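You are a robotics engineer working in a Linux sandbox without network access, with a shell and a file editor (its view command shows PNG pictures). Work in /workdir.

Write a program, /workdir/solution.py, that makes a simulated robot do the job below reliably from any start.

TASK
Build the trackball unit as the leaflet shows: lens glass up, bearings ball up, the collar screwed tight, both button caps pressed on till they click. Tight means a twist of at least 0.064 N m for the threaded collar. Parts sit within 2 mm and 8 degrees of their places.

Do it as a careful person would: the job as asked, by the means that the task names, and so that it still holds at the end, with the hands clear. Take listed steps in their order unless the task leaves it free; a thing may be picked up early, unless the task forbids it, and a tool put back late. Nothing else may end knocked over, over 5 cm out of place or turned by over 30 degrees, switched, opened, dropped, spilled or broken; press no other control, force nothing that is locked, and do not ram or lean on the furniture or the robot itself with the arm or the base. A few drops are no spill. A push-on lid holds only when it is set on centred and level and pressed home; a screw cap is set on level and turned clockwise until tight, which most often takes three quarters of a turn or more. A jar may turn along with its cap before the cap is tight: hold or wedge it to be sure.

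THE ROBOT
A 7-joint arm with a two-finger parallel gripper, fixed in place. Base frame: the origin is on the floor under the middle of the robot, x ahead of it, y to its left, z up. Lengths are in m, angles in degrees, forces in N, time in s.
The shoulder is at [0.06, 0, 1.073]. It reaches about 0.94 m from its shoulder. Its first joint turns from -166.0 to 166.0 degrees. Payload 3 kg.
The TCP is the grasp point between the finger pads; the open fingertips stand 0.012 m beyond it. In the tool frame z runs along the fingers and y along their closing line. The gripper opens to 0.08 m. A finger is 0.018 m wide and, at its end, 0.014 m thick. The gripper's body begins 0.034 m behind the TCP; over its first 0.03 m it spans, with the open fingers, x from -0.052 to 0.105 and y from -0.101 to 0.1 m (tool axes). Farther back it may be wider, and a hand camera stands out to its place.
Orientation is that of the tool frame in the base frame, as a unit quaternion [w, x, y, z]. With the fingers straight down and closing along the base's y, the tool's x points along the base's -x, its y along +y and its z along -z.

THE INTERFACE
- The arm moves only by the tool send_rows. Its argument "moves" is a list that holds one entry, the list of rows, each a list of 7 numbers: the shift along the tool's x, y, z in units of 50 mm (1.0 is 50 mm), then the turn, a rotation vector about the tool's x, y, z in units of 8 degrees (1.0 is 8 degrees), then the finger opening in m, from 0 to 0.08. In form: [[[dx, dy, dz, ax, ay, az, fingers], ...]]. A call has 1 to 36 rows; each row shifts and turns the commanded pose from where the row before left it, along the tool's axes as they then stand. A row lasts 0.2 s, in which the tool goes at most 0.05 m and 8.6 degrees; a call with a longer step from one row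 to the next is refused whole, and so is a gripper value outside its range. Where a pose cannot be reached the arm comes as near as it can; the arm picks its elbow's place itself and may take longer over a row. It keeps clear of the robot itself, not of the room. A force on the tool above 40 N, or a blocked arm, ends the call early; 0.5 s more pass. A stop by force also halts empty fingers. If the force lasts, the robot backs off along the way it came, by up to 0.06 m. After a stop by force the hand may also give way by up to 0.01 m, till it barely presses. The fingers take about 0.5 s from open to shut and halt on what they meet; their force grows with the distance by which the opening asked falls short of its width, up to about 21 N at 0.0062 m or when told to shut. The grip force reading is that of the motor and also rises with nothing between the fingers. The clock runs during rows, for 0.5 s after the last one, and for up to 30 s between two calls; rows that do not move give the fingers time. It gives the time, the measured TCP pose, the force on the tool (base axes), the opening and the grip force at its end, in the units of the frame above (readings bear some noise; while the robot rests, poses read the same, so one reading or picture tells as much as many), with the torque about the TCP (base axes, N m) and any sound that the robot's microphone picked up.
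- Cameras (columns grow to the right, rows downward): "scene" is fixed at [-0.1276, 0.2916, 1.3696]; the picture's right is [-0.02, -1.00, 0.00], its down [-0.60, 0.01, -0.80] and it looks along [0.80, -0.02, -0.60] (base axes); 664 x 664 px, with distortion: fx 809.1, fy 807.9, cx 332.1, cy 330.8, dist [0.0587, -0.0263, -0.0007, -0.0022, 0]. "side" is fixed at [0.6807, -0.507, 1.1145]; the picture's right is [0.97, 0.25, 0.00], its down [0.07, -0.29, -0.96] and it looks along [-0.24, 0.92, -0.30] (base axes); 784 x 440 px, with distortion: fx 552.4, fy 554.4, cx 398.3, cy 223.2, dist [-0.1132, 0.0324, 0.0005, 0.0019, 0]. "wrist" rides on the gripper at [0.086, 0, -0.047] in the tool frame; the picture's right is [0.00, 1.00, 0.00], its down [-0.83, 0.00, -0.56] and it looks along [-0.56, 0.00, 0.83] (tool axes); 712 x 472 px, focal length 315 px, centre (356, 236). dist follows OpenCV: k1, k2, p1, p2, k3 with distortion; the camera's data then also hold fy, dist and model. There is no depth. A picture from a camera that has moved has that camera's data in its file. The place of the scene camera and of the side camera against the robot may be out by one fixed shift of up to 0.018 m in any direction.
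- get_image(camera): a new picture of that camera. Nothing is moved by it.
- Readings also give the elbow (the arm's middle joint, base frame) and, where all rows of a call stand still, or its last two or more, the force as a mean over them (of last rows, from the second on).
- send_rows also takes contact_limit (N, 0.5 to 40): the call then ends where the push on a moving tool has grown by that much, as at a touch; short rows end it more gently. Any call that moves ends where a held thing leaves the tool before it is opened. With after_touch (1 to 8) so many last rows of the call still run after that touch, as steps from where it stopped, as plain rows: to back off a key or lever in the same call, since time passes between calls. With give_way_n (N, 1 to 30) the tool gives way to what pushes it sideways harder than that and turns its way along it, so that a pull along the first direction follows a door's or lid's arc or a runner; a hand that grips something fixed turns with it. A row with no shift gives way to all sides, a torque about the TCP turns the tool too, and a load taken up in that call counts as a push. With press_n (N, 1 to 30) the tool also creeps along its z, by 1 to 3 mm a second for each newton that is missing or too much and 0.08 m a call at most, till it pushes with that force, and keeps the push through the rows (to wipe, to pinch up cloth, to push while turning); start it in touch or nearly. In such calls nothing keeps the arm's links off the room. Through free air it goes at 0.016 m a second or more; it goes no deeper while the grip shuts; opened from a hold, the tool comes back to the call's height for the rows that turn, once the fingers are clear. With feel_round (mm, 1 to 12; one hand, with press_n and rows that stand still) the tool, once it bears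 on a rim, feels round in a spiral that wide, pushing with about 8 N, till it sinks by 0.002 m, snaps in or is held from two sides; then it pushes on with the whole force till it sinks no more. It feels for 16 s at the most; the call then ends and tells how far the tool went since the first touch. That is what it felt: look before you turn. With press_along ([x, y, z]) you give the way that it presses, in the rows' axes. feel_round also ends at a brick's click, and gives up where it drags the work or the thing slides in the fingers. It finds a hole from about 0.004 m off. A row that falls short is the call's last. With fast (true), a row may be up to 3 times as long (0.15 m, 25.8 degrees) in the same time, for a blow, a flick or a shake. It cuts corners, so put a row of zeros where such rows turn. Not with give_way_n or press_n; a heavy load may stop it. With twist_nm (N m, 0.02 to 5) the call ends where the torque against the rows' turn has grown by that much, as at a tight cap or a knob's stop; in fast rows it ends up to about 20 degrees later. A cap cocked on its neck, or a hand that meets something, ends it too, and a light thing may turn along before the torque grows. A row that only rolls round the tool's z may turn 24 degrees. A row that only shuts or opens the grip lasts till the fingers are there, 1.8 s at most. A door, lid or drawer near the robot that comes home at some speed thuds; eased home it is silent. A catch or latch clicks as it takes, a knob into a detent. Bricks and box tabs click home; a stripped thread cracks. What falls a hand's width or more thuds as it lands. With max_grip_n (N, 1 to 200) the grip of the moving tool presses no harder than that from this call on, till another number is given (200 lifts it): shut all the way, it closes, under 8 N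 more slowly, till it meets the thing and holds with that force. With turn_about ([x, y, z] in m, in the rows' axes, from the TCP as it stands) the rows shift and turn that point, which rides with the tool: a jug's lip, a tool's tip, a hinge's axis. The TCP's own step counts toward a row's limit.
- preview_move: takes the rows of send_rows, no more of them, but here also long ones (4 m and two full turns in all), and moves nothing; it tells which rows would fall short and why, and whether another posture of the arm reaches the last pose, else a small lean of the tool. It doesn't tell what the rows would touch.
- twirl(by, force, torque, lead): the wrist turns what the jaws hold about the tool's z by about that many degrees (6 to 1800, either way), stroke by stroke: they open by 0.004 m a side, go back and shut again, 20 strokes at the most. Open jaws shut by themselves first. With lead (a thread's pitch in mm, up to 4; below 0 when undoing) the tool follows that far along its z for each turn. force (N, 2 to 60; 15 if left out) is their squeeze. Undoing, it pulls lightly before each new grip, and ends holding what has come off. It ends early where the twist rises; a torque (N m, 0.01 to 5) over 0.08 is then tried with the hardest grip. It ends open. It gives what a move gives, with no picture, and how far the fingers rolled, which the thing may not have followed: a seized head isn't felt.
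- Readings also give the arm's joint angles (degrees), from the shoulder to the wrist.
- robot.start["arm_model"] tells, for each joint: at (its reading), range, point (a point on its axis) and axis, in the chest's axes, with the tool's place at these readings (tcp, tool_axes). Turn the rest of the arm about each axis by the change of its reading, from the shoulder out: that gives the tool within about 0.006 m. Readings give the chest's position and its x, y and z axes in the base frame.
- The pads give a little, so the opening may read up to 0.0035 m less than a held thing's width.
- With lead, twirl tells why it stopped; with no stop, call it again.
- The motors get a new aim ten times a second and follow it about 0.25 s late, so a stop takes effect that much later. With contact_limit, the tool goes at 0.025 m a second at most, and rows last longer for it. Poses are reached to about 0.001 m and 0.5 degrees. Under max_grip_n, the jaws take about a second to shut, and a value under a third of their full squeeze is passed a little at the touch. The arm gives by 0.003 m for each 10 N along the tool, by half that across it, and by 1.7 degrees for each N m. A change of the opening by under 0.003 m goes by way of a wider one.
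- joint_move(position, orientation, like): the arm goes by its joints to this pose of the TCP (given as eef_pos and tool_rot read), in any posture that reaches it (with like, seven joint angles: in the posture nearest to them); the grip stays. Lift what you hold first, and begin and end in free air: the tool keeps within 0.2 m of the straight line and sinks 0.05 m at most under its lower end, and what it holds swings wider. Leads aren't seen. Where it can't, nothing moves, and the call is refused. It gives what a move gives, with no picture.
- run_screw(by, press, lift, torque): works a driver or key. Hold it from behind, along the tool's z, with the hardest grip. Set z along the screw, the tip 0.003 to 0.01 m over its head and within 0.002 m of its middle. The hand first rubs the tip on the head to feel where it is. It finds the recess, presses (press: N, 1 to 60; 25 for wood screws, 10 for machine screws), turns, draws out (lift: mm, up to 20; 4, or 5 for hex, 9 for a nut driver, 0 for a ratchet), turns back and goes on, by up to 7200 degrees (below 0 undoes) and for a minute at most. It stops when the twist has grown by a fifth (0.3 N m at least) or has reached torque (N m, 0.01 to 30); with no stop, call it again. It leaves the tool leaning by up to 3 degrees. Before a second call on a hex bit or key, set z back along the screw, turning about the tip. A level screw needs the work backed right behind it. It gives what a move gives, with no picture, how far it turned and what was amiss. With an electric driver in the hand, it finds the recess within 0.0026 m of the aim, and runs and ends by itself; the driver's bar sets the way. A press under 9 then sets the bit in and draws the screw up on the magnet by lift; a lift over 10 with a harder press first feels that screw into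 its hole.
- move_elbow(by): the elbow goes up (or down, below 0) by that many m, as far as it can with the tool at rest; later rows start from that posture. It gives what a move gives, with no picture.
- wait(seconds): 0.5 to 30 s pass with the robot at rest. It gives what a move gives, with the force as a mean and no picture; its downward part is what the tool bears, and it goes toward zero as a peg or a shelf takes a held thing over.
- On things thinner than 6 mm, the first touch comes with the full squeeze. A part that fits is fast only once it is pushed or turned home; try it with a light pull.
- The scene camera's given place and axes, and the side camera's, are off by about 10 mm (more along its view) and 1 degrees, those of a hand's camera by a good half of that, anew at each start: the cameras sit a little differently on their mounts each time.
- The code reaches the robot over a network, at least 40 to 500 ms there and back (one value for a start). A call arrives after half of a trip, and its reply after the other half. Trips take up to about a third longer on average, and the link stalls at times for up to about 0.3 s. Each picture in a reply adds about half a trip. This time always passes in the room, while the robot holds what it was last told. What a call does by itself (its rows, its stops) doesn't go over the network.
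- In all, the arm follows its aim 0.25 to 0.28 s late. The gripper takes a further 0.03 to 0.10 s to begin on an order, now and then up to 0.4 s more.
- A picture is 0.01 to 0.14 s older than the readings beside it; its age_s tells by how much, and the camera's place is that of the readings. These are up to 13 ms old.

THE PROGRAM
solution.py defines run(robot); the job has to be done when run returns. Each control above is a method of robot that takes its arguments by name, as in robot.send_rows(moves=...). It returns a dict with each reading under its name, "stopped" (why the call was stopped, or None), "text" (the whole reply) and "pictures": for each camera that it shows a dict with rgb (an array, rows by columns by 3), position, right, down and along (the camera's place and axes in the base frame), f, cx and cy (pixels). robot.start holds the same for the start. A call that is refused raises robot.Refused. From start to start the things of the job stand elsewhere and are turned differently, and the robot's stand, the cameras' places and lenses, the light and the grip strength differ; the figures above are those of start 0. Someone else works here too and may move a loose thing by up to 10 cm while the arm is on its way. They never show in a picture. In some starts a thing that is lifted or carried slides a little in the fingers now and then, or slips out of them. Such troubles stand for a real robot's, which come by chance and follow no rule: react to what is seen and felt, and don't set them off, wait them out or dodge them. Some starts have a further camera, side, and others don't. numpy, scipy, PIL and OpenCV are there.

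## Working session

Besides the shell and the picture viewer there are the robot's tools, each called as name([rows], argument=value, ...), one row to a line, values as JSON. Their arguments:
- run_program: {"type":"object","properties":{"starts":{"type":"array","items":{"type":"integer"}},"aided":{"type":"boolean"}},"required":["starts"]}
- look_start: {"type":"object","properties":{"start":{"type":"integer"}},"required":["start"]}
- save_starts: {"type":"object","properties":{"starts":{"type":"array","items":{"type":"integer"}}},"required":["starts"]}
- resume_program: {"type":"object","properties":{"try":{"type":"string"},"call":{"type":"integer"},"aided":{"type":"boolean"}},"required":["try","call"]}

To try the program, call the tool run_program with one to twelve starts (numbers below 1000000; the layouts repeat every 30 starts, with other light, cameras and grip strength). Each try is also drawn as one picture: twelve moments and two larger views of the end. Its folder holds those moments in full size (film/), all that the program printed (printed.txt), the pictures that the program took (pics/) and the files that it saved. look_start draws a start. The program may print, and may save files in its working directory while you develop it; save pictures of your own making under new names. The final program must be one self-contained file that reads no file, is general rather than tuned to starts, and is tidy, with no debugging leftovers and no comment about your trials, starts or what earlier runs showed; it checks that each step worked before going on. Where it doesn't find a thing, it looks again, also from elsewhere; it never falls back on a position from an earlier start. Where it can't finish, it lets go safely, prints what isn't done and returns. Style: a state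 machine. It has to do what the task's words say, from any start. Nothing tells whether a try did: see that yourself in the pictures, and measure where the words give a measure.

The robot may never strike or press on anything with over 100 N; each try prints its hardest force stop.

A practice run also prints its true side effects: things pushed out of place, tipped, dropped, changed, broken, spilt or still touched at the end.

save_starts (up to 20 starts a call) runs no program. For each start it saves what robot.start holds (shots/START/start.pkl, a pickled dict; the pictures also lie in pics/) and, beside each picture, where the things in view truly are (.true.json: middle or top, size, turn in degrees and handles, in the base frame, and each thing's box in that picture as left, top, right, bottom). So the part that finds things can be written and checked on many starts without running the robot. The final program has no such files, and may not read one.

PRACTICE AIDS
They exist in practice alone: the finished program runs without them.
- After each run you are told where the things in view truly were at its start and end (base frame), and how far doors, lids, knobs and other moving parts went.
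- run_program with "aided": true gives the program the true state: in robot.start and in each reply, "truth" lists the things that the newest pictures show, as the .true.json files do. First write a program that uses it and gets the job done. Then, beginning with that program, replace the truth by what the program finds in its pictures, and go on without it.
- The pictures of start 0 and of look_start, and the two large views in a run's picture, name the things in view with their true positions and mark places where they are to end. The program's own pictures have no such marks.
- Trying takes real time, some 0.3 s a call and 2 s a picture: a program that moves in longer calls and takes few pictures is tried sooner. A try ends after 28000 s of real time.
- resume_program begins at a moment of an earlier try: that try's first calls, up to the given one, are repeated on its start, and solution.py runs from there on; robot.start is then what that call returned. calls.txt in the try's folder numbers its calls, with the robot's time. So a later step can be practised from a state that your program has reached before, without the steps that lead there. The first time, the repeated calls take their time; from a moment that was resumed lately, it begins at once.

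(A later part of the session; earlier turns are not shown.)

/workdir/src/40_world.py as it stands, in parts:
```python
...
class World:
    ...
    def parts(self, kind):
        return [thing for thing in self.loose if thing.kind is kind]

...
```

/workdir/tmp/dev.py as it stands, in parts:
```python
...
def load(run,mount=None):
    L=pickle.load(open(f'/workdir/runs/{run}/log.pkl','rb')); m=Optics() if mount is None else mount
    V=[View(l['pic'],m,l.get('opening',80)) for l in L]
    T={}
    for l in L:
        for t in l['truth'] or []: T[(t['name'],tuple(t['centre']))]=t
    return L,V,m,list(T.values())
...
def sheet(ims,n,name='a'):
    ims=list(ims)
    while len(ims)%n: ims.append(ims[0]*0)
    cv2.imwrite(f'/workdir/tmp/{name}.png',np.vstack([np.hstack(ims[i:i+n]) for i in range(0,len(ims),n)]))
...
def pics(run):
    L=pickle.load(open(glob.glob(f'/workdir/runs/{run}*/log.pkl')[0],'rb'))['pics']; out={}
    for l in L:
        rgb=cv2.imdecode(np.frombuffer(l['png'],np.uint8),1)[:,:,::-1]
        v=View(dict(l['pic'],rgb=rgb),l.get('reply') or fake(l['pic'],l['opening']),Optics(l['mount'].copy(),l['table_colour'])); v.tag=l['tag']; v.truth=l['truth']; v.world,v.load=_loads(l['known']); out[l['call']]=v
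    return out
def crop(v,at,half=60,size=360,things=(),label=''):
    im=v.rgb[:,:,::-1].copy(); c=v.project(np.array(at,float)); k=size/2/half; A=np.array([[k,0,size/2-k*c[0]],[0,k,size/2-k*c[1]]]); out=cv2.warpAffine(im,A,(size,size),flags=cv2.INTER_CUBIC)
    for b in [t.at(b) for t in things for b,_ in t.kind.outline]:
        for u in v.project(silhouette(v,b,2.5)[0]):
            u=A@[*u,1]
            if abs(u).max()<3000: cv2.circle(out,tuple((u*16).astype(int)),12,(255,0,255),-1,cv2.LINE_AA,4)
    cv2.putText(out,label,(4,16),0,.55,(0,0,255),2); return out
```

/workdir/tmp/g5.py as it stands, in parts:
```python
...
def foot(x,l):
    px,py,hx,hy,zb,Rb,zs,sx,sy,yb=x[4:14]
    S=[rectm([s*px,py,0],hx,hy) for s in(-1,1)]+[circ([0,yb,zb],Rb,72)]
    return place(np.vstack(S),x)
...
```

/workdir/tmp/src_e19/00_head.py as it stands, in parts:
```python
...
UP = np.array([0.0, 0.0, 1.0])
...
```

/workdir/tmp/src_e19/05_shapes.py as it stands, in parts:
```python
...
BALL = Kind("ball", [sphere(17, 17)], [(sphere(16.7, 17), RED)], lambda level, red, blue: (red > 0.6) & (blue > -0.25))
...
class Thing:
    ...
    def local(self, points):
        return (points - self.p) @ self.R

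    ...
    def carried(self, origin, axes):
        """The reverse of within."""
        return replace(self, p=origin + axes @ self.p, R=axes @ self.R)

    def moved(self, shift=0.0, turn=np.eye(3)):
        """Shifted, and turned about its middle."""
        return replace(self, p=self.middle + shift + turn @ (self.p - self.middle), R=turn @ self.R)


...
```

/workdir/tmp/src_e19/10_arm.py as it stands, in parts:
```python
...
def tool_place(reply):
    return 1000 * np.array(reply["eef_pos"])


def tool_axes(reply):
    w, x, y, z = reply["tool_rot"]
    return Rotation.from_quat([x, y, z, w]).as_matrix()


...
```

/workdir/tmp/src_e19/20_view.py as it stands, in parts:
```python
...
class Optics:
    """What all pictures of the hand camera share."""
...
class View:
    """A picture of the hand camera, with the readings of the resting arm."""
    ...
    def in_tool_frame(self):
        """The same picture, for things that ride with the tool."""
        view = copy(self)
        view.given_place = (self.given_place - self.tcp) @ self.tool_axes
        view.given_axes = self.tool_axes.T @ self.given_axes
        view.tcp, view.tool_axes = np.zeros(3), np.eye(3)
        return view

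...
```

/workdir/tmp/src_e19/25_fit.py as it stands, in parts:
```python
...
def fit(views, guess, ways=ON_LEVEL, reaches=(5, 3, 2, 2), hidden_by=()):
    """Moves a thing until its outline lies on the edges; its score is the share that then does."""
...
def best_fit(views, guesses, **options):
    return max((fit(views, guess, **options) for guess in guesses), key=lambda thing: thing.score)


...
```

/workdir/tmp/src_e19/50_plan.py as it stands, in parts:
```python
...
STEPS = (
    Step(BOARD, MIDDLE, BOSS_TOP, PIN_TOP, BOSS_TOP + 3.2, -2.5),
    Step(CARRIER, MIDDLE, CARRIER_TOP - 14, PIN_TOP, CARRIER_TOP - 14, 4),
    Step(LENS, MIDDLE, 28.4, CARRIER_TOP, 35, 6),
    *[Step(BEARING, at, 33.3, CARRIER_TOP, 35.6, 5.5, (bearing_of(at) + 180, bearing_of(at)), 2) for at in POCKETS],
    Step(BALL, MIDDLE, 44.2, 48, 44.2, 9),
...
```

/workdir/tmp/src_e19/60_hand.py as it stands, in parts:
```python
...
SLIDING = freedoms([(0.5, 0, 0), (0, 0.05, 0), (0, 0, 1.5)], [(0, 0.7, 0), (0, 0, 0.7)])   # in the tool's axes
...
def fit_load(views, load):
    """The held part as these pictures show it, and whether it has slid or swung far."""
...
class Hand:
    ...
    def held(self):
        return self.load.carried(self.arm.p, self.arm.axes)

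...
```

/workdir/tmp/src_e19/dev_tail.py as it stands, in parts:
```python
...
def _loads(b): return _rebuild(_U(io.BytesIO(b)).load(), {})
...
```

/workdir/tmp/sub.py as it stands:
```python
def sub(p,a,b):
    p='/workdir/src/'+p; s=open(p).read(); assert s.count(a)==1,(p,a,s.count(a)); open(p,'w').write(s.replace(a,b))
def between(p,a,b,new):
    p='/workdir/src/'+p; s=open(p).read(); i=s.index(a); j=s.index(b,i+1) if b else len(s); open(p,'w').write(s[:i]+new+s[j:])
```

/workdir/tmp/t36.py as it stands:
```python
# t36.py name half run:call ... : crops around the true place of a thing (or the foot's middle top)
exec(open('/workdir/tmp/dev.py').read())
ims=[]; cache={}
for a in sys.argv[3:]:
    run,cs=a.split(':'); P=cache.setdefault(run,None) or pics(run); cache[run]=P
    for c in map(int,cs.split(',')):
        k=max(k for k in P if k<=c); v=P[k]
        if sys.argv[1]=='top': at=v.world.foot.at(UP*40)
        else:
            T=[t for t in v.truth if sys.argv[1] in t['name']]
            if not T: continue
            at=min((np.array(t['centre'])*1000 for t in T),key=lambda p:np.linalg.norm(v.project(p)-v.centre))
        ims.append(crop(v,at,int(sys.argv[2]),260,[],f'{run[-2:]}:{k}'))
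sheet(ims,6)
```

```bash
cd /workdir && grep "bearing[45]" runs/034_start77/dev.log | grep -v "refit\|down" | cut -c1-140 | sed -n 1,75p
```

```text
165 find_part:bearing4 >> t=337.0 real=370 cpu=50
169 find_part:bearing4 target [(np.float64(0.9056746289660234), np.float64(0.0))]
169 pick:bearing4 >> t=345.2 real=376 cpu=51
176 pick:bearing4  take [-2.45, 0.03, 18.39] [0.0, -0.23] -3.92 s 0.90 w 8.50
176 insert:bearing4 >> t=356.8 real=382 cpu=52
177 insert:bearing4 TROUBLE stopped in row 18: the held thing left the tool; the commanded pose is now the measured one
177 recover:bearing4 >> t=361.1 real=385 cpu=52
179 examine_foot:bearing4 >> t=363.1 real=404 cpu=52
185 examine_foot:bearing4 foot [0.4, -0.09, 0.0] 0.03 0.82
185 examine_foot:bearing4 seen [-0.05, 0.27, 0.39] 0.63 -0.00 0.84
185 place_foot:bearing4 >> t=377.2 real=440 cpu=54
185 find_part:bearing4 >> t=377.2 real=440 cpu=54
189 find_part:bearing4 target [(np.float64(0.7161525979682616), np.float64(0.0))]
189 pick:bearing4 >> t=386.1 real=447 cpu=56
196 pick:bearing4  take [-2.5, 0.03, 17.48] [0.07, -0.25] -24.94 s 0.70 w 8.80
196 insert:bearing4 >> t=401.0 real=457 cpu=56
199 insert:bearing4  load 0.60 False [-0.02, -0.0, -0.71] 179.75
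199 insert:bearing4  check_load [-2.52, 0.03, 16.77] [0.02, -0.25] -24.94 s 0.60 w 8.80
203 insert:bearing4 peck False [0.13, -0.09, 2.88] [-0.8, 0.75, -2.58]
206 insert:bearing4 peck False [0.73, -0.42, -3.41] [-0.44, -0.18, -4.94]
210 insert:bearing4 peck False [0.32, -0.19, 0.1] [0.2, -0.1, -1.79]
214 insert:bearing4 peck False [0.26, 0.11, -0.2] [-0.03, 0.13, -1.61]
219 insert:bearing4 peck False [0.59, -0.28, 0.3] [-0.46, 0.39, -3.92]
223 insert:bearing4 peck False [0.11, 0.11, -0.01] [-0.06, -0.23, -1.47]
226 insert:bearing4  load 0.77 True [2.4, -0.0, 5.23] 167.48
229 insert:bearing4  load again 0.79 True [-2.17, -0.0, 0.87] 162.38
229 insert:bearing4  check_load [-5.12, 0.03, 17.96] [17.35, -0.24] -26.01 s 0.79 w 8.80
229 insert:bearing4 TROUBLE the bearing is askew in the fingers
229 recover:bearing4 >> t=444.7 real=558 cpu=58
230 put_aside:bearing4 >> t=445.7 real=559 cpu=58
232 put_aside:bearing4  load 0.39 False [0.06, -0.0, 0.38] 162.43
235 put_aside:bearing4  load again 0.41 False [0.05, -0.0, 0.24] 162.44
235 put_aside:bearing4  check_load [-5.07, 0.03, 18.2] [17.29, -0.24] -26.00 s 0.41 w 8.80
239 examine_foot:bearing4 >> t=465.9 real=578 cpu=59
245 examine_foot:bearing4 foot [-0.13, 0.09, 0.0] 0.04 0.88
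245 examine_foot:bearing4 seen [0.11, 0.15, 0.44] 0.70 0.01 0.84
245 place_foot:bearing4 >> t=478.0 real=589 cpu=61
245 find_part:bearing4 >> t=478.0 real=589 cpu=61
250 find_part:bearing4 target [(np.float64(0.8632394626797816), np.float64(0.0))]
250 pick:bearing4 >> t=492.5 real=598 cpu=62
257 pick:bearing4  take [-2.23, 0.02, 17.29] [-0.1, -0.12] 8.64 s 0.90 w 8.90
257 insert:bearing4 >> t=510.0 real=609 cpu=63
260 insert:bearing4  load 0.77 True [-3.28, -0.0, 0.14] 154.64
263 insert:bearing4  load again 0.87 True [-3.12, -0.0, 0.18] 154.97
263 insert:bearing4  check_load [-5.35, 0.01, 17.47] [24.25, -0.1] 9.57 s 0.87 w 8.90
263 insert:bearing4 TROUBLE the bearing is askew in the fingers
263 recover:bearing4 >> t=521.1 real=625 cpu=64
264 put_aside:bearing4 >> t=522.1 real=626 cpu=64
266 put_aside:bearing4  load 0.79 True [2.57, -0.0, -0.43] 175.64
267 put_aside:bearing4 TROUBLE stopped in row 7: the held thing left the tool; the commanded pose is now the measured one
267 recover:bearing4 >> t=530.6 real=636 cpu=64
269 examine_foot:bearing4 >> t=532.5 real=637 cpu=64
275 examine_foot:bearing4 foot [0.15, -0.06, 0.0] -0.09 0.85
275 examine_foot:bearing4 seen [0.15, 0.15, 0.52] 0.69 -0.03 0.74
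275 place_foot:bearing4 >> t=544.8 real=648 cpu=67
275 find_part:bearing4 >> t=544.8 real=648 cpu=67
280 find_part:bearing4 target [(np.float64(0.8562717860228604), np.float64(0.0))]
280 pick:bearing4 >> t=559.6 real=660 cpu=68
287 pick:bearing4  take [-1.83, 0.03, 16.68] [0.11, -0.23] 2.16 s 0.92 w 9.10
287 insert:bearing4 >> t=576.6 real=670 cpu=69
290 insert:bearing4  load 0.63 True [-1.86, -0.0, -0.01] 165.40
293 insert:bearing4  load again 0.65 False [0.01, -0.0, -0.46] 179.77
293 insert:bearing4  check_load [-1.82, 0.03, 16.22] [0.04, -0.23] 2.16 s 0.65 w 9.10
299 insert:bearing4 peck True [0.13, -0.19, 3.64] [0.0, -0.05, 0.12]
299 release:bearing4 >> t=597.3 real=695 cpu=70
302 release:bearing4 foot [-0.23, -0.45, 0.0] 0.45 0.79
302 release:bearing4 seen [0.09, -0.17, -0.35] 0.22 -0.00 0.87
302 next_step:bearing4 >> t=600.0 real=698 cpu=70
302 find_part:bearing5 >> t=600.0 real=698 cpu=70
308 find_part:bearing5 target [(np.float64(0.8474008981909885), np.float64(90.0))]
308 pick:bearing5 >> t=615.1 real=709 cpu=72
315 pick:bearing5  take [-8.34, 0.35, 7.88] [57.24, -2.54] 86.87 s 0.70 w 9.00
316 pick:bearing5 TROUBLE stopped in row 15: the held thing left the tool; the commanded pose is now the measured one
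316 recover:bearing5 >> t=633.0 real=722 cpu=73
318 examine_foot:bearing5 >> t=635.0 real=723 cpu=73
```

```bash
cd /workdir && cat > tmp/t41.py <<'EOF'
# t41.py run:c1,c2 : the held part as believed (before the check) against the truth
exec(open('/workdir/tmp/dev.py').read())
NM={'board':'board','carrier':'carrier','lens':'lens','bearing':'ball bearing','ball':'red ball','collar':'collar','orange cap':'cap','white cap':'cap'}
ims=[]
for a in sys.argv[1:]:
    run,cs=a.split(':'); P=pics(run)
    for c in map(int,cs.split(',')):
        k=max(k for k in P if k<=c); v=P[k]; h=v.load.carried(v.tcp,v.tool_axes)
        T=min((t for t in v.truth if NM[h.kind.name] in t['name']),key=lambda t:np.linalg.norm(np.array(t['centre'])*1000-h.middle),default=None)
        s,slid=fit_load([v],v.load); s=s.carried(v.tcp,v.tool_axes)
        if T: print(run[-2:],k,'believed err',((h.middle-np.array(T['centre'])*1000)@v.tool_axes).round(1),f'tilt {h.tilt:.0f} fit err',((s.middle-np.array(T['centre'])*1000)@v.tool_axes).round(1),f'tilt {s.tilt:.0f} s {s.score:.2f} {slid} true',T['tilt'])
        ims.append(crop(v,h.middle,45,260,[s],f'{run[-2:]}:{k}'))
sheet(ims,6)
EOF
python3 tmp/t41.py 034_start93:221,224,258,261,294,330,366 034_start77:199,226,260,290
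```

```text
93 221 believed err [-0.6  0.5 -1.2] tilt 0 fit err [-0.7  0.5 -3.6] tilt 4 s 0.71 True true 180
93 223 believed err [-0.5 -0.3 -1.6] tilt 0 fit err [-0.6 -0.3 -3.2] tilt 0 s 0.73 False true 180
93 258 believed err [-0.2 -0.1 -4.4] tilt 0 fit err [-0.5 -0.1 -4.7] tilt 18 s 0.66 True true 180
93 260 believed err [-0.2  0.2 -3.4] tilt 0 fit err [-0.2  0.2 -3.5] tilt 0 s 0.62 False true 180
93 294 believed err [ 0.3  0.2 -4. ] tilt 0 fit err [ 0.2  0.2 -4. ] tilt 0 s 0.53 False true 180
93 330 believed err [-0.1  0.3 -3.9] tilt 0 fit err [-0.2  0.3 -4.3] tilt 0 s 0.49 False true 180
93 366 believed err [-0.6 -0.4 -4.2] tilt 1 fit err [-0.6 -0.4 -4.1] tilt 1 s 0.51 False true 180
77 199 believed err [-0.1 -0.4 -0.2] tilt 0 fit err [-0.1 -0.4 -0.9] tilt 0 s 0.60 False true 1
77 226 believed err [-0.2  0.1 -0.1] tilt 0 fit err [0.5 0.1 5.3] tilt 13 s 0.77 True true 1
77 260 believed err [ 0.2  0.3 -0. ] tilt 0 fit err [0.4 0.3 0.9] tilt 25 s 0.77 True true 0
77 290 believed err [-0.2  0.2  0.3] tilt 0 fit err [-0.1  0.2  0.6] tilt 14 s 0.63 True true 0
```

View /workdir/tmp/a.png

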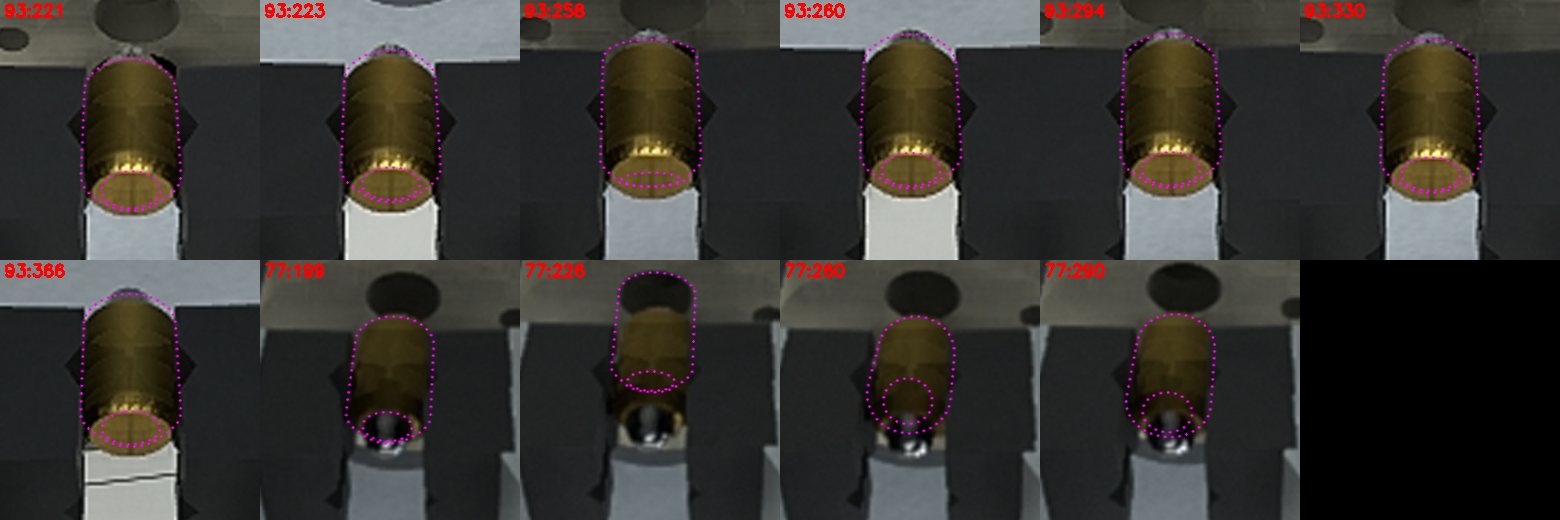

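```bash
cd /workdir && cat > tmp/t42.py <<'EOF'
# collects the pictures of held parts with their truth
exec(open('/workdir/tmp/dev.py').read())
NM={'board':'board','carrier':'carrier','lens':'lens','bearing':'ball bearing','ball':'red ball','collar':'collar','orange cap':'cap','white cap':'cap'}
out=[]
for d in sorted(glob.glob('/workdir/runs/0[23]*')):
    if d.split('/')[-1]<'021' or not os.path.exists(d+'/log.pkl'): continue
    try: L=pickle.load(open(d+'/log.pkl','rb'))['pics']
    except Exception as e: continue
    for l in L:
        if not l['tag'].startswith('insert') or not l['truth'] or not l.get('reply'): continue
        w,load=_loads(l['known'])
        if not load: continue
        tcp,ax=tool_place(l['reply']),tool_axes(l['reply']); h=load.carried(tcp,ax)
        T=min((t for t in l['truth'] if NM[h.kind.name] in t['name']),key=lambda t:np.linalg.norm(np.array(t['centre'])*1000-h.middle),default=None)
        if not T or np.linalg.norm(np.array(T['centre'])*1000-h.middle)>25: continue
        out.append(dict(l,run=d.split('/')[-1],T=T,truth=None))
pickle.dump(out,open('/workdir/tmp/held.pkl','wb')); print(len(out))
EOF
python3 tmp/t42.py; cat > tmp/t43.py <<'EOF'
exec(open('/workdir/tmp/dev.py').read())
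H=pickle.load(open('/workdir/tmp/held.pkl','rb')); only=sys.argv[1:]; n={}
for l in H:
    w,load=_loads(l['known'])
    if only and load.kind.name not in only: continue
    v=View(dict(l['pic'],rgb=cv2.imdecode(np.frombuffer(l['png'],np.uint8),1)[:,:,::-1]),l['reply'],Optics(l['mount'].copy(),l['table_colour']))
    h=load.carried(v.tcp,v.tool_axes); T=l['T']; C=np.array(T['centre'])*1000
    s,slid=fit_load([v],load); s=s.carried(v.tcp,v.tool_axes)
    e0=(C-h.middle)@v.tool_axes; e1=(C-s.middle)@v.tool_axes
    real=np.linalg.norm(e0)>1.9 or (abs(T['tilt']-h.tilt)>4 and load.kind is not BALL)
    k=n.setdefault(load.kind.name,[0,0,0,0]); k[0]+=1; k[1]+=real; k[2]+=slid and not real; k[3]+=slid and real
    if real or slid: print(l['run'][:3],l['run'][-2:],l['call'],load.kind.name,'REAL' if real else 'false','off',e0.round(1),f"tilt {h.tilt:.0f}/{T['tilt']}",'| slid' if slid else '| stay','err',e1.round(1),f'tilt {s.tilt:.0f} s {s.score:.2f}')
print(n)
EOF
python3 tmp/t43.py > tmp/held_old.txt; wc -l tmp/held_old.txt; tail -1 tmp/held_old.txt; grep -v "^034 93" tmp/held_old.txt | grep REAL | cut -c1-130 | head -70
```

```text
319
65 tmp/held_old.txt
{'board': [31, np.int64(7), 0, np.int64(2)], 'carrier': [31, np.int64(4), 0, np.int64(4)], 'lens': [28, np.int64(0), 0, 0], 'bearing': [111, np.int64(7), 10, np.int64(2)], 'ball': [25, np.int64(0), 0, 0], 'collar': [23, np.int64(0), 3, np.int64(0)], 'orange cap': [46, np.int64(26), 0, 0], 'white cap': [24, np.int64(4), 3, np.int64(4)]}
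031 91 94 board REAL off [-0.4 -0.6 -1.9] tilt 0/0 | stay err [-0.3 -0.6 -1.8] tilt 0 s 0.87
032 74 163 carrier REAL off [-0.4  0.   2.1] tilt 1/3 | slid err [-0.9  0.  -0.1] tilt 3 s 0.81
032 74 165 carrier REAL off [-0.6 -0.4  3.2] tilt 1/3 | slid err [-1.  -0.3  0.6] tilt 2 s 0.51
032 75 507 orange cap REAL off [-0.8  0.3  1.7] tilt 0/1 | stay err [0.1 0.3 0.2] tilt 2 s 0.92
032 77 41 board REAL off [-0.2  0.4  2.1] tilt 0/1 | slid err [ 0.4  0.4 -2.3] tilt 0 s 0.86
032 77 43 board REAL off [-0.3  0.4  2.6] tilt 0/1 | slid err [ 1.1  0.4 -2.5] tilt 0 s 0.76
032 85 85 carrier REAL off [0.3 0.7 2.6] tilt 1/1 | slid err [ 0.   0.6 -0.2] tilt 1 s 0.76
032 85 87 carrier REAL off [0.4 0.2 2.5] tilt 1/1 | slid err [-0.3  0.2 -0.1] tilt 1 s 0.73
032 90 104 board REAL off [ 1.   0.3 -2.1] tilt 0/0 | stay err [ 1.1  0.3 -2.4] tilt 0 s 0.77
032 93 374 orange cap REAL off [ 0.5 -0.1  0.9] tilt 0/180 | stay err [ 1.3 -0.1  0.6] tilt 1 s 0.92
032 93 383 orange cap REAL off [ 1.7 -0.5  0.6] tilt 0/179 | stay err [ 1.7 -0.5  0.5] tilt 0 s 0.93
032 93 389 orange cap REAL off [ 2.3 -0.  -0. ] tilt 1/179 | stay err [ 2.2 -0.  -0.2] tilt 1 s 0.93
032 93 395 orange cap REAL off [ 1.5 -0.2 -0.1] tilt 0/179 | stay err [ 1.6 -0.1  0. ] tilt 1 s 0.89
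032 93 429 orange cap REAL off [ 0.6 -0.1  0.4] tilt 0/180 | stay err [ 1.3 -0.1  0.3] tilt 1 s 0.92
032 93 439 orange cap REAL off [ 1.4 -0.2  0.6] tilt 0/179 | stay err [ 1.4 -0.3  0.4] tilt 0 s 0.90
032 93 445 orange cap REAL off [ 2.1  0.  -0.3] tilt 0/179 | stay err [ 2.1  0.  -0. ] tilt 0 s 0.93
032 93 451 orange cap REAL off [ 1.4 -0.4  0.3] tilt 0/179 | stay err [ 1.3 -0.4  0.4] tilt 0 s 0.91
032 93 483 orange cap REAL off [1.2 0.3 0.3] tilt 0/180 | stay err [1.9 0.3 0.2] tilt 1 s 0.92
032 93 493 orange cap REAL off [2.1 0.1 0.2] tilt 0/179 | stay err [2.3 0.1 0.2] tilt 0 s 0.94
032 93 499 orange cap REAL off [1.5 0.1 0.1] tilt 0/179 | stay err [ 1.4  0.1 -0.1] tilt 0 s 0.90
032 93 505 orange cap REAL off [ 1.4  0.4 -0.5] tilt 0/179 | stay err [ 1.5  0.4 -0.2] tilt 0 s 0.95
032 93 538 orange cap REAL off [ 1.  -0.4  0.5] tilt 0/180 | stay err [ 1.5 -0.4  0.7] tilt 1 s 0.92
032 93 545 orange cap REAL off [ 1.5 -0.2  1.1] tilt 0/179 | stay err [ 1.9 -0.2  1. ] tilt 1 s 0.94
032 93 551 orange cap REAL off [ 1.6 -0.5 -0. ] tilt 0/179 | stay err [ 1.4 -0.5 -0.4] tilt 0 s 0.92
032 93 557 orange cap REAL off [ 1.6 -0.2  0.1] tilt 0/179 | stay err [ 1.6 -0.2  0.2] tilt 0 s 0.94
032 93 589 orange cap REAL off [ 0.4 -0.1  0.7] tilt 0/180 | stay err [ 1.3 -0.1  0.8] tilt 1 s 0.89
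032 93 596 orange cap REAL off [1.7 0.1 0.2] tilt 0/179 | stay err [1.8 0.1 0.3] tilt 0 s 0.93
032 93 602 orange cap REAL off [ 1.4 -0.4  0.5] tilt 1/179 | stay err [ 1.5 -0.4  0.2] tilt 1 s 0.93
032 93 608 orange cap REAL off [1.7 0.4 0.8] tilt 0/178 | stay err [1.5 0.4 0.6] tilt 0 s 0.94
032 93 641 orange cap REAL off [ 1.8 -0.1  0.3] tilt 0/180 | stay err [ 2.4 -0.1 -0. ] tilt 1 s 0.92
032 93 651 orange cap REAL off [ 1.4 -0.   0.6] tilt 1/179 | stay err [ 1.4 -0.   0.2] tilt 0 s 0.93
032 93 657 orange cap REAL off [ 1.6  0.3 -0.5] tilt 0/179 | stay err [ 1.7  0.3 -0.1] tilt 0 s 0.91
032 93 663 orange cap REAL off [ 2.7 -0.1  0.4] tilt 1/179 | stay err [ 2.6 -0.1  0.1] tilt 1 s 0.89
032 93 744 orange cap REAL off [ 0.3 -0.7  2.2] tilt 0/178 | stay err [ 0.6 -0.7  1.2] tilt 1 s 0.92
032 98 56 board REAL off [-0.3  0.8 -1.7] tilt 0/1 | stay err [-0.2  0.8 -1.8] tilt 0 s 0.80
033 97 359 white cap REAL off [-0.3  0.5  2. ] tilt 0/1 | slid err [-0.6  0.5 -0.2] tilt 1 s 0.68
033 97 361 white cap REAL off [-0.7  0.3  2.3] tilt 0/1 | slid err [-1.   0.3  0.2] tilt 0 s 0.55
034 77 402 bearing REAL off [2.4 0.5 0.4] tilt 1/1 | stay err [ 2.3  0.5 -0.7] tilt 1 s 0.38
034 85 635 white cap REAL off [-0.5  0.1  2.4] tilt 0/1 | slid err [-0.   0.1 -0.3] tilt 3 s 0.85
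034 85 637 white cap REAL off [0.3 0.4 2.3] tilt 0/1 | slid err [ 1.2  0.4 -0.7] tilt 4 s 0.66
034 90 104 board REAL off [-0.5  0.7 -2. ] tilt 0/0 | stay err [ 0.1  0.6 -1.7] tilt 0 s 0.95
034 98 56 board REAL off [-0.9  0.4 -2.2] tilt 0/1 | stay err [-0.8  0.4 -1.7] tilt 0 s 0.84
```

```bash
cd /workdir && grep false tmp/held_old.txt | cut -c1-130; grep -h "load again" runs/02[13]*/dev.log runs/03*/dev.log | awk '$NF<170 && $NF>10' | grep insert | cut -c1-110 | head -30
```

```text
028 89 329 collar false off [-0.2 -0.2  0.2] tilt 0/1 | slid err [-0.6 -0.2  1.4] tilt 2 s 0.45
029 88 425 white cap false off [-1.2 -0.2  0.2] tilt 0/0 | slid err [-1.8 -0.2  0.7] tilt 3 s 0.83
029 92 200 bearing false off [-0.1  0.3  0.5] tilt 1/0 | slid err [ 0.2  0.3 -0.5] tilt 17 s 0.83
029 92 202 bearing false off [0.3 0.1 0. ] tilt 1/0 | slid err [ 0.2  0.1 -0.8] tilt 17 s 0.86
032 92 415 white cap false off [-0.3  0.5  0.4] tilt 1/1 | slid err [ 2.3  0.5 -1.1] tilt 4 s 0.53
032 92 417 white cap false off [-0.2 -0.3  0.1] tilt 1/1 | slid err [-0.5 -0.3  1. ] tilt 1 s 0.65
032 93 271 collar false off [0.7 0.1 0.4] tilt 0/0 | slid err [-0.6  0.1  1. ] tilt 4 s 0.56
034 77 152 bearing false off [-0.1 -0.2 -0.7] tilt 0/0 | slid err [-0.7 -0.2 -6.7] tilt 6 s 0.88
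034 77 226 bearing false off [ 0.2 -0.1  0.1] tilt 0/1 | slid err [-0.5 -0.1 -5.3] tilt 13 s 0.77
034 77 228 bearing false off [0.7 0.3 0.1] tilt 0/1 | slid err [ 0.5  0.3 -1.2] tilt 17 s 0.79
034 77 260 bearing false off [-0.2 -0.3  0. ] tilt 0/0 | slid err [-0.4 -0.3 -0.9] tilt 25 s 0.77
034 77 262 bearing false off [ 0.   0.  -0.1] tilt 0/0 | slid err [-0.1  0.  -0.4] tilt 17 s 0.77
034 77 290 bearing false off [ 0.2 -0.2 -0.3] tilt 0/0 | slid err [ 0.1 -0.2 -0.6] tilt 14 s 0.63
034 77 292 bearing false off [ 0.5 -0.4  0.4] tilt 0/0 | slid err [ 0.2 -0.4 -0.3] tilt 18 s 0.79
034 77 404 bearing false off [ 1.8 -0.   0.1] tilt 1/1 | slid err [ 1.3 -0.  -1.3] tilt 7 s 0.77
034 77 475 collar false off [-0.2 -0.1  0.5] tilt 0/0 | slid err [ 0.2 -0.2 -2.1] tilt 5 s 0.58
229 insert:bearing4  load again 0.79 True [-2.17, -0.0, 0.87] 162.38
263 insert:bearing4  load again 0.87 True [-3.12, -0.0, 0.18] 154.97
```

```bash
cd /workdir && for f in runs/02[139]*/dev.log runs/03*/dev.log; do grep -H "peck" $f | grep "lens\|bearing" | awk -v f=$f '{split($1,a,":"); s=$2; if(s!=p){ if(line!="" && n>1) print line; line=substr(f,6,12) " " s; n=0; p=s}; n++; gsub(/\]/,"",$7); line=line " " substr($4,1,1) $7} END{if(n>1)print line}'; done | cut -c1-170 | head -60; cat runs/02[139]*/dev.log runs/03*/dev.log | grep "peck" | grep "lens\|bearing" | awk '{print $4}' | sort | uniq -c
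```

```text
021_start61/ insert:bearing3 F-0.04 T4.62
021_start63/ insert:lens2 F1.18 T4.3
021_start63/ insert:bearing3 F-0.04 F0.11 T4.0
021_start63/ insert:bearing4 F0.67 T4.38
021_start64/ insert:bearing3 F0.8 T4.01
021_start64/ insert:bearing5 F0.19 F-0.1 T4.1
021_start67/ insert:lens2 F1.47 T4.69
021_start70/ insert:lens2 F1.47 T4.52
021_start70/ insert:bearing3 F-0.22 F0.71 F0.21 T3.8
021_start70/ insert:bearing4 F0.96 F0.18 T4.19
021_start70/ insert:bearing5 F0.59 T4.0
021_start72/ insert:bearing4 F0.55 T3.79
021_start73/ insert:lens2 F0.98 T5.11
021_start73/ insert:bearing5 F1.13 T4.1
021_start74/ insert:lens2 F0.96 F0.6 F0.0 F-0.7 T4.69
021_start74/ insert:bearing4 F0.36 F1.69 F-0.63 F0.67 F0.01 F-0.0 F0.01 F-0.13 F0.51 F-0.79 F1.29 F0.3 F-0.52 F0.18 F-0.35 F0.57 F-1.26 F1.3 F-0.31 F-0.07 F0.24 F-0.14 F-
021_start75/ insert:lens2 F1.02 T4.8
021_start75/ insert:bearing3 F1.16 T4.41
023_start78/ insert:lens2 F0.84 T4.6
023_start78/ insert:bearing3 F-0.1 T4.01
023_start78/ insert:bearing4 F0.74 T4.1
023_start78/ insert:bearing5 F1.38 F-0.85 T3.81
023_start79/ insert:lens2 F0.73 F0.02 T4.41
023_start79/ insert:bearing3 F2.31 F-2.01 F-0.2 F0.9 T3.79
023_start79/ insert:bearing5 F0.71 T4.19
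023_start80/ insert:lens2 F0.54 F0.9 F2.3 F-3.11 T4.9
023_start80/ insert:bearing5 F1.79 F-1.11 T4.21
023_start81/ insert:lens2 F0.85 T4.7
023_start82/ insert:lens2 F0.56 T5.0
023_start82/ insert:bearing4 F0.03 F-0.01 F-0.1 F0.91 T4.51
023_start82/ insert:bearing5 F0.5 T4.1
023_start83/ insert:lens2 F0.21 T4.19
023_start83/ insert:bearing3 F1.03 F0.32 F-0.41 F0.39 T4.09
023_start83/ insert:bearing4 F0.78 F2.2 F-0.6 F-2.2 F1.1 F-1.2 T5.01
023_start83/ insert:bearing5 F0.17 F-0.0 T4.5
023_start84/ insert:lens2 F1.15 F-0.4 T4.39
023_start84/ insert:bearing4 F0.95 T3.6
023_start84/ insert:bearing5 F0.77 T3.8
023_start85/ insert:lens2 F0.51 T5.0
023_start86/ insert:lens2 F0.61 F0.1 T4.9
023_start86/ insert:bearing3 F0.09 T4.39
023_start86/ insert:bearing5 F0.35 T4.09
023_start87/ insert:lens2 F0.38 F-0.0 F0.9 T4.4
023_start87/ insert:bearing3 F0.79 F-0.8 F0.41 T4.2
023_start87/ insert:bearing4 F0.73 T3.5
023_start87/ insert:bearing5 F0.98 T3.5
029_start88/ insert:bearing4 F1.71 F-1.1 T4.1
029_start88/ insert:bearing5 F0.41 T4.37
029_start92/ insert:bearing4 F0.27 T4.71
029_start96/ insert:bearing4 F0.99 T4.1
029_start97/ insert:bearing3 F-0.09 F0.1 F-0.1 F0.2 F0.0 F0.8 T3.52
029_start98/ insert:bearing5 F0.86 T3.7
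029_start99/ insert:bearing4 F0.27 F0.8 F-0.78 T3.8
029_start99/ insert:bearing5 F-0.28 T3.51
030_start66/ insert:bearing4 F0.65 T4.11
030_start69/ insert:bearing5 F-0.11 T4.4
031_start66/ insert:bearing3 F0.3 F-0.2 T4.5
031_start66/ insert:bearing4 F0.94 T4.1
031_start91/ insert:bearing5 F0.94 T4.0
032_start74/ insert:bearing3 F0.9 F-0.99 T3.71
    192 False
    186 True
```

```bash
cd /workdir && cat > tmp/e22.py <<'EOF'
exec(open('/workdir/tmp/sub.py').read())
between('60_hand.py','SWINGING =','SQUEEZE =','')
between('60_hand.py','def fit_load','class Hand','''def fit_load(views, load):
    """The held part as these pictures show it, and whether it has slid."""
    views = [view.in_tool_frame() for view in views]
    steady = fit(views, load, SLIDING, (4, 2, 2))
    slid = best_fit(views, [load.moved(UP * z) for z in (2, 3.5, 5, -2)], ways=SLIDING, reaches=(3, 2, 2))
    apart = np.linalg.norm(slid.p - steady.p)
    return (slid, True) if apart > 1.2 and slid.score > steady.score + 0.04 * apart else (steady, False)


''')
EOF
python3 tmp/e22.py; python3 tmp/t43.py > tmp/held_new.txt; tail -1 tmp/held_new.txt; grep -v "^03[24] 93" tmp/held_new.txt | cut -c1-130
```

```text
{'board': [31, np.int64(7), 0, np.int64(2)], 'carrier': [31, np.int64(4), 0, np.int64(4)], 'lens': [28, np.int64(0), 0, 0], 'bearing': [111, np.int64(7), 1, np.int64(2)], 'ball': [25, np.int64(0), 0, 0], 'collar': [23, np.int64(0), 1, np.int64(0)], 'orange cap': [46, np.int64(26), 1, np.int64(0)], 'white cap': [24, np.int64(4), 2, np.int64(2)]}
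031 91 94 board REAL off [-0.4 -0.6 -1.9] tilt 0/0 | stay err [-0.3 -0.6 -1.8] tilt 0 s 0.87
032 74 163 carrier REAL off [-0.4  0.   2.1] tilt 1/3 | slid err [-0.9  0.  -0.2] tilt 2 s 0.79
032 74 165 carrier REAL off [-0.6 -0.4  3.2] tilt 1/3 | slid err [-1.2 -0.3  0.6] tilt 2 s 0.47
032 75 507 orange cap REAL off [-0.8  0.3  1.7] tilt 0/1 | stay err [0.1 0.3 0.2] tilt 2 s 0.92
032 77 41 board REAL off [-0.2  0.4  2.1] tilt 0/1 | slid err [ 0.3  0.4 -2.2] tilt 1 s 0.77
032 77 43 board REAL off [-0.3  0.4  2.6] tilt 0/1 | slid err [ 0.3  0.4 -2. ] tilt 1 s 0.68
032 85 85 carrier REAL off [0.3 0.7 2.6] tilt 1/1 | slid err [ 0.   0.6 -0.2] tilt 1 s 0.75
032 85 87 carrier REAL off [0.4 0.2 2.5] tilt 1/1 | slid err [-0.2  0.2 -0.1] tilt 1 s 0.72
032 90 104 board REAL off [ 1.   0.3 -2.1] tilt 0/0 | stay err [ 1.1  0.3 -2.4] tilt 0 s 0.77
032 92 415 white cap false off [-0.3  0.5  0.4] tilt 1/1 | slid err [-0.7  0.5  1.4] tilt 1 s 0.54
032 92 417 white cap false off [-0.2 -0.3  0.1] tilt 1/1 | slid err [-0.4 -0.3  1. ] tilt 1 s 0.63
032 95 288 collar false off [ 0.3  0.  -0. ] tilt 1/0 | slid err [ 0.9  0.  -1.5] tilt 0 s 0.52
032 98 56 board REAL off [-0.3  0.8 -1.7] tilt 0/1 | stay err [-0.2  0.8 -1.8] tilt 0 s 0.80
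033 97 359 white cap REAL off [-0.3  0.5  2. ] tilt 0/1 | slid err [-0.5  0.5 -0.3] tilt 0 s 0.68
033 97 361 white cap REAL off [-0.7  0.3  2.3] tilt 0/1 | slid err [-0.8  0.3  0.1] tilt 0 s 0.54
034 77 402 bearing REAL off [2.4 0.5 0.4] tilt 1/1 | slid err [ 2.2  0.5 -6. ] tilt 1 s 0.68
034 77 404 bearing false off [ 1.8 -0.   0.1] tilt 1/1 | slid err [ 1.9 -0.  -2.2] tilt 1 s 0.48
034 85 635 white cap REAL off [-0.5  0.1  2.4] tilt 0/1 | stay err [-0.9  0.1  0.7] tilt 1 s 0.70
034 85 637 white cap REAL off [0.3 0.4 2.3] tilt 0/1 | stay err [-0.2  0.4  0.6] tilt 1 s 0.55
034 90 104 board REAL off [-0.5  0.7 -2. ] tilt 0/0 | stay err [ 0.1  0.6 -1.7] tilt 0 s 0.95
034 98 56 board REAL off [-0.9  0.4 -2.2] tilt 0/1 | stay err [-0.8  0.4 -1.7] tilt 0 s 0.84
034 98 501 orange cap false off [-0.4 -0.7  1.5] tilt 0/0 | slid err [ 0.5 -0.7 -0.3] tilt 1 s 0.80
{'board': [31, np.int64(7), 0, np.int64(2)], 'carrier': [31, np.int64(4), 0, np.int64(4)], 'lens': [28, np.int64(0), 0, 0], 'beari
```

```bash
cd /workdir && grep "lens2" runs/034_start85/dev.log | grep -v "refit\|down\| foot " | cut -c1-140 | sed -n 1,34p; python3 tmp/t36.py top 60 034_start85:112,114,116,122,124,126,140,142,144,146,150,152
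```

```text
96 find_part:lens2 >> t=222.9 real=246 cpu=31
100 find_part:lens2 target [(np.float64(0.9168321024344271), np.float64(0.0))]
100 pick:lens2 >> t=231.8 real=253 cpu=33
107 pick:lens2  take [0.24, -0.04, 18.98] [-0.12, 0.32] -135.60 s 0.94 w 11.00
107 insert:lens2 >> t=247.2 real=264 cpu=33
108 insert:lens2 TROUBLE DROP at row 16
108 recover:lens2 >> t=251.9 real=268 cpu=33
110 examine_foot:lens2 >> t=254.8 real=270 cpu=33
118 examine_foot:lens2 seen [-0.07, -0.11, -0.63] 0.65 0.02 0.00
118 search:lens2 >> t=276.6 real=288 cpu=38
132 examine_foot:lens2 >> t=325.0 real=323 cpu=42
144 examine_foot:lens2 seen [0.26, 0.38, -0.44] 0.07 0.40 0.80
144 place_foot:lens2 >> t=370.7 real=351 cpu=46
144 find_part:lens2 >> t=370.7 real=351 cpu=46
150 find_part:lens2 target []
150 find_part:lens2 >> t=387.3 real=365 cpu=49
160 find_part:lens2 target []
160 find_part:lens2 >> t=427.6 real=427 cpu=53
160 search:lens2 >> t=427.6 real=427 cpu=53
170 examine_foot:lens2 >> t=459.7 real=471 cpu=58
176 examine_foot:lens2 seen [0.2, 0.33, -0.21] 0.33 0.34 0.82
176 place_foot:lens2 >> t=475.0 real=514 cpu=61
176 find_part:lens2 >> t=475.0 real=514 cpu=61
182 find_part:lens2 target []
182 find_part:lens2 >> t=495.8 real=532 cpu=66
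182 search:lens2 >> t=495.8 real=532 cpu=66
211 examine_foot:lens2 >> t=581.8 real=595 cpu=82
217 examine_foot:lens2 seen [0.25, 0.35, -0.34] 0.19 0.41 0.82
217 place_foot:lens2 >> t=597.7 real=607 cpu=84
217 find_part:lens2 >> t=597.7 real=607 cpu=84
223 find_part:lens2 target []
223 find_part:lens2 >> t=616.9 real=623 cpu=87
223 search:lens2 >> t=616.9 real=623 cpu=87
233 examine_foot:lens2 >> t=648.0 real=650 cpu=93
```

View /workdir/tmp/a.png

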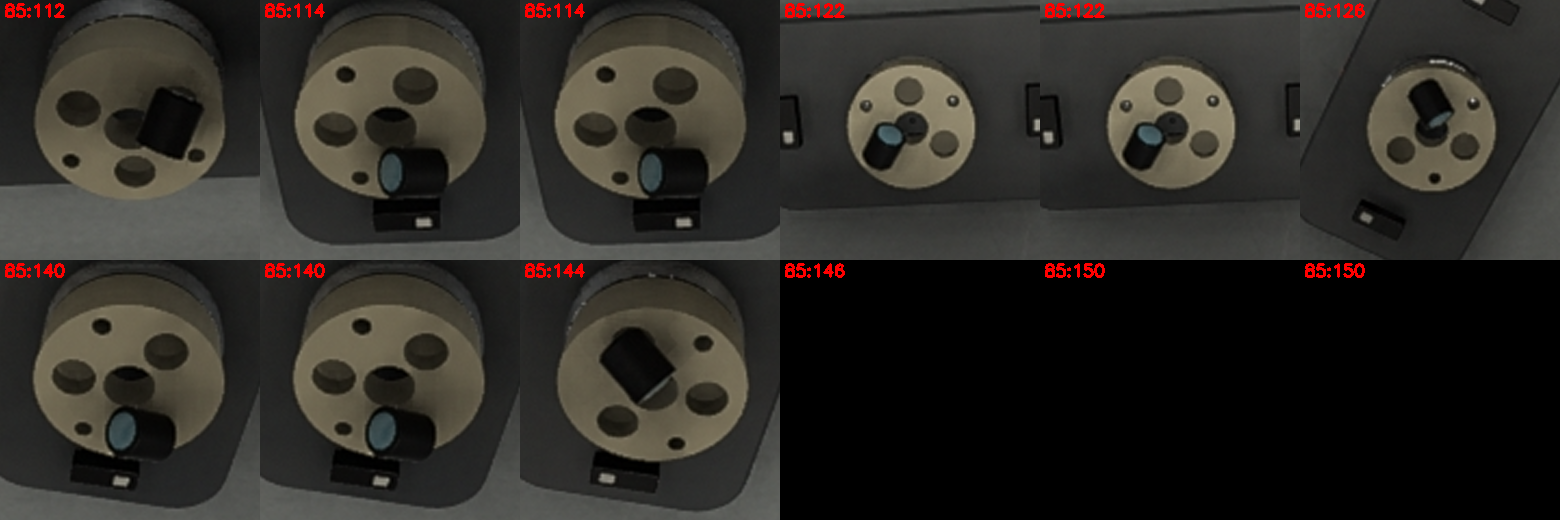

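```bash
cd /workdir && cat > tmp/t44.py <<'EOF'
exec(open('/workdir/tmp/dev.py').read())
L=pickle.load(open(glob.glob(f'/workdir/runs/{sys.argv[1]}*/log.pkl')[0],'rb'))
for c in sorted(L['snaps']):
    if int(sys.argv[2])<=c<=int(sys.argv[3]):
        st=_loads(L['snaps'][c]); w=st['world']; k=STEPS[len(w.fitted)].kind
        print(c,st['_state'],[(w.foot.local(t.middle).round().tolist(),round(t.tilt),round(t.score,2)) for t in w.parts(k)])
EOF
python3 tmp/t44.py 034_start85 108 372
```

```text
108 recover []
110 examine_foot []
118 search []
132 examine_foot [([-18.0, -248.0, 6.0], 90, np.float64(0.34))]
144 find_part [([-18.0, -248.0, 6.0], 90, np.float64(0.34))]
150 find_part [([-169.0, -91.0, 10.0], 90, np.float64(0.5))]
160 search []
170 examine_foot [([-165.0, -75.0, 10.0], 90, np.float64(0.38))]
176 find_part [([-164.0, -74.0, 10.0], 90, np.float64(0.35))]
182 search []
211 examine_foot [([-63.0, 18.0, 6.0], 90, np.float64(0.52))]
217 find_part [([-63.0, 18.0, 6.0], 90, np.float64(0.52))]
223 search []
233 examine_foot [([-161.0, -75.0, 10.0], 90, np.float64(0.39))]
239 find_part [([-164.0, -74.0, 10.0], 90, np.float64(0.37))]
245 search []
273 examine_foot [([-63.0, 16.0, 6.0], 90, np.float64(0.54))]
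279 find_part [([-63.0, 16.0, 6.0], 90, np.float64(0.54))]
285 search []
295 examine_foot [([-165.0, -74.0, 10.0], 90, np.float64(0.36))]
301 find_part [([-167.0, -74.0, 10.0], 90, np.float64(0.34))]
307 search []
335 examine_foot [([-60.0, 23.0, 6.0], 180, np.float64(0.41))]
341 find_part [([-60.0, 23.0, 6.0], 180, np.float64(0.41))]
347 pick [([-9.0, -5.0, 44.0], 62, np.float64(0.73))]
360 examine_foot [([195.0, -53.0, 6.0], 0, 0.0)]
366 find_part [([197.0, -53.0, 6.0], 180, np.float64(0.73))]
372 pick [([197.0, -53.0, 6.0], 0, np.float64(0.94))]
```

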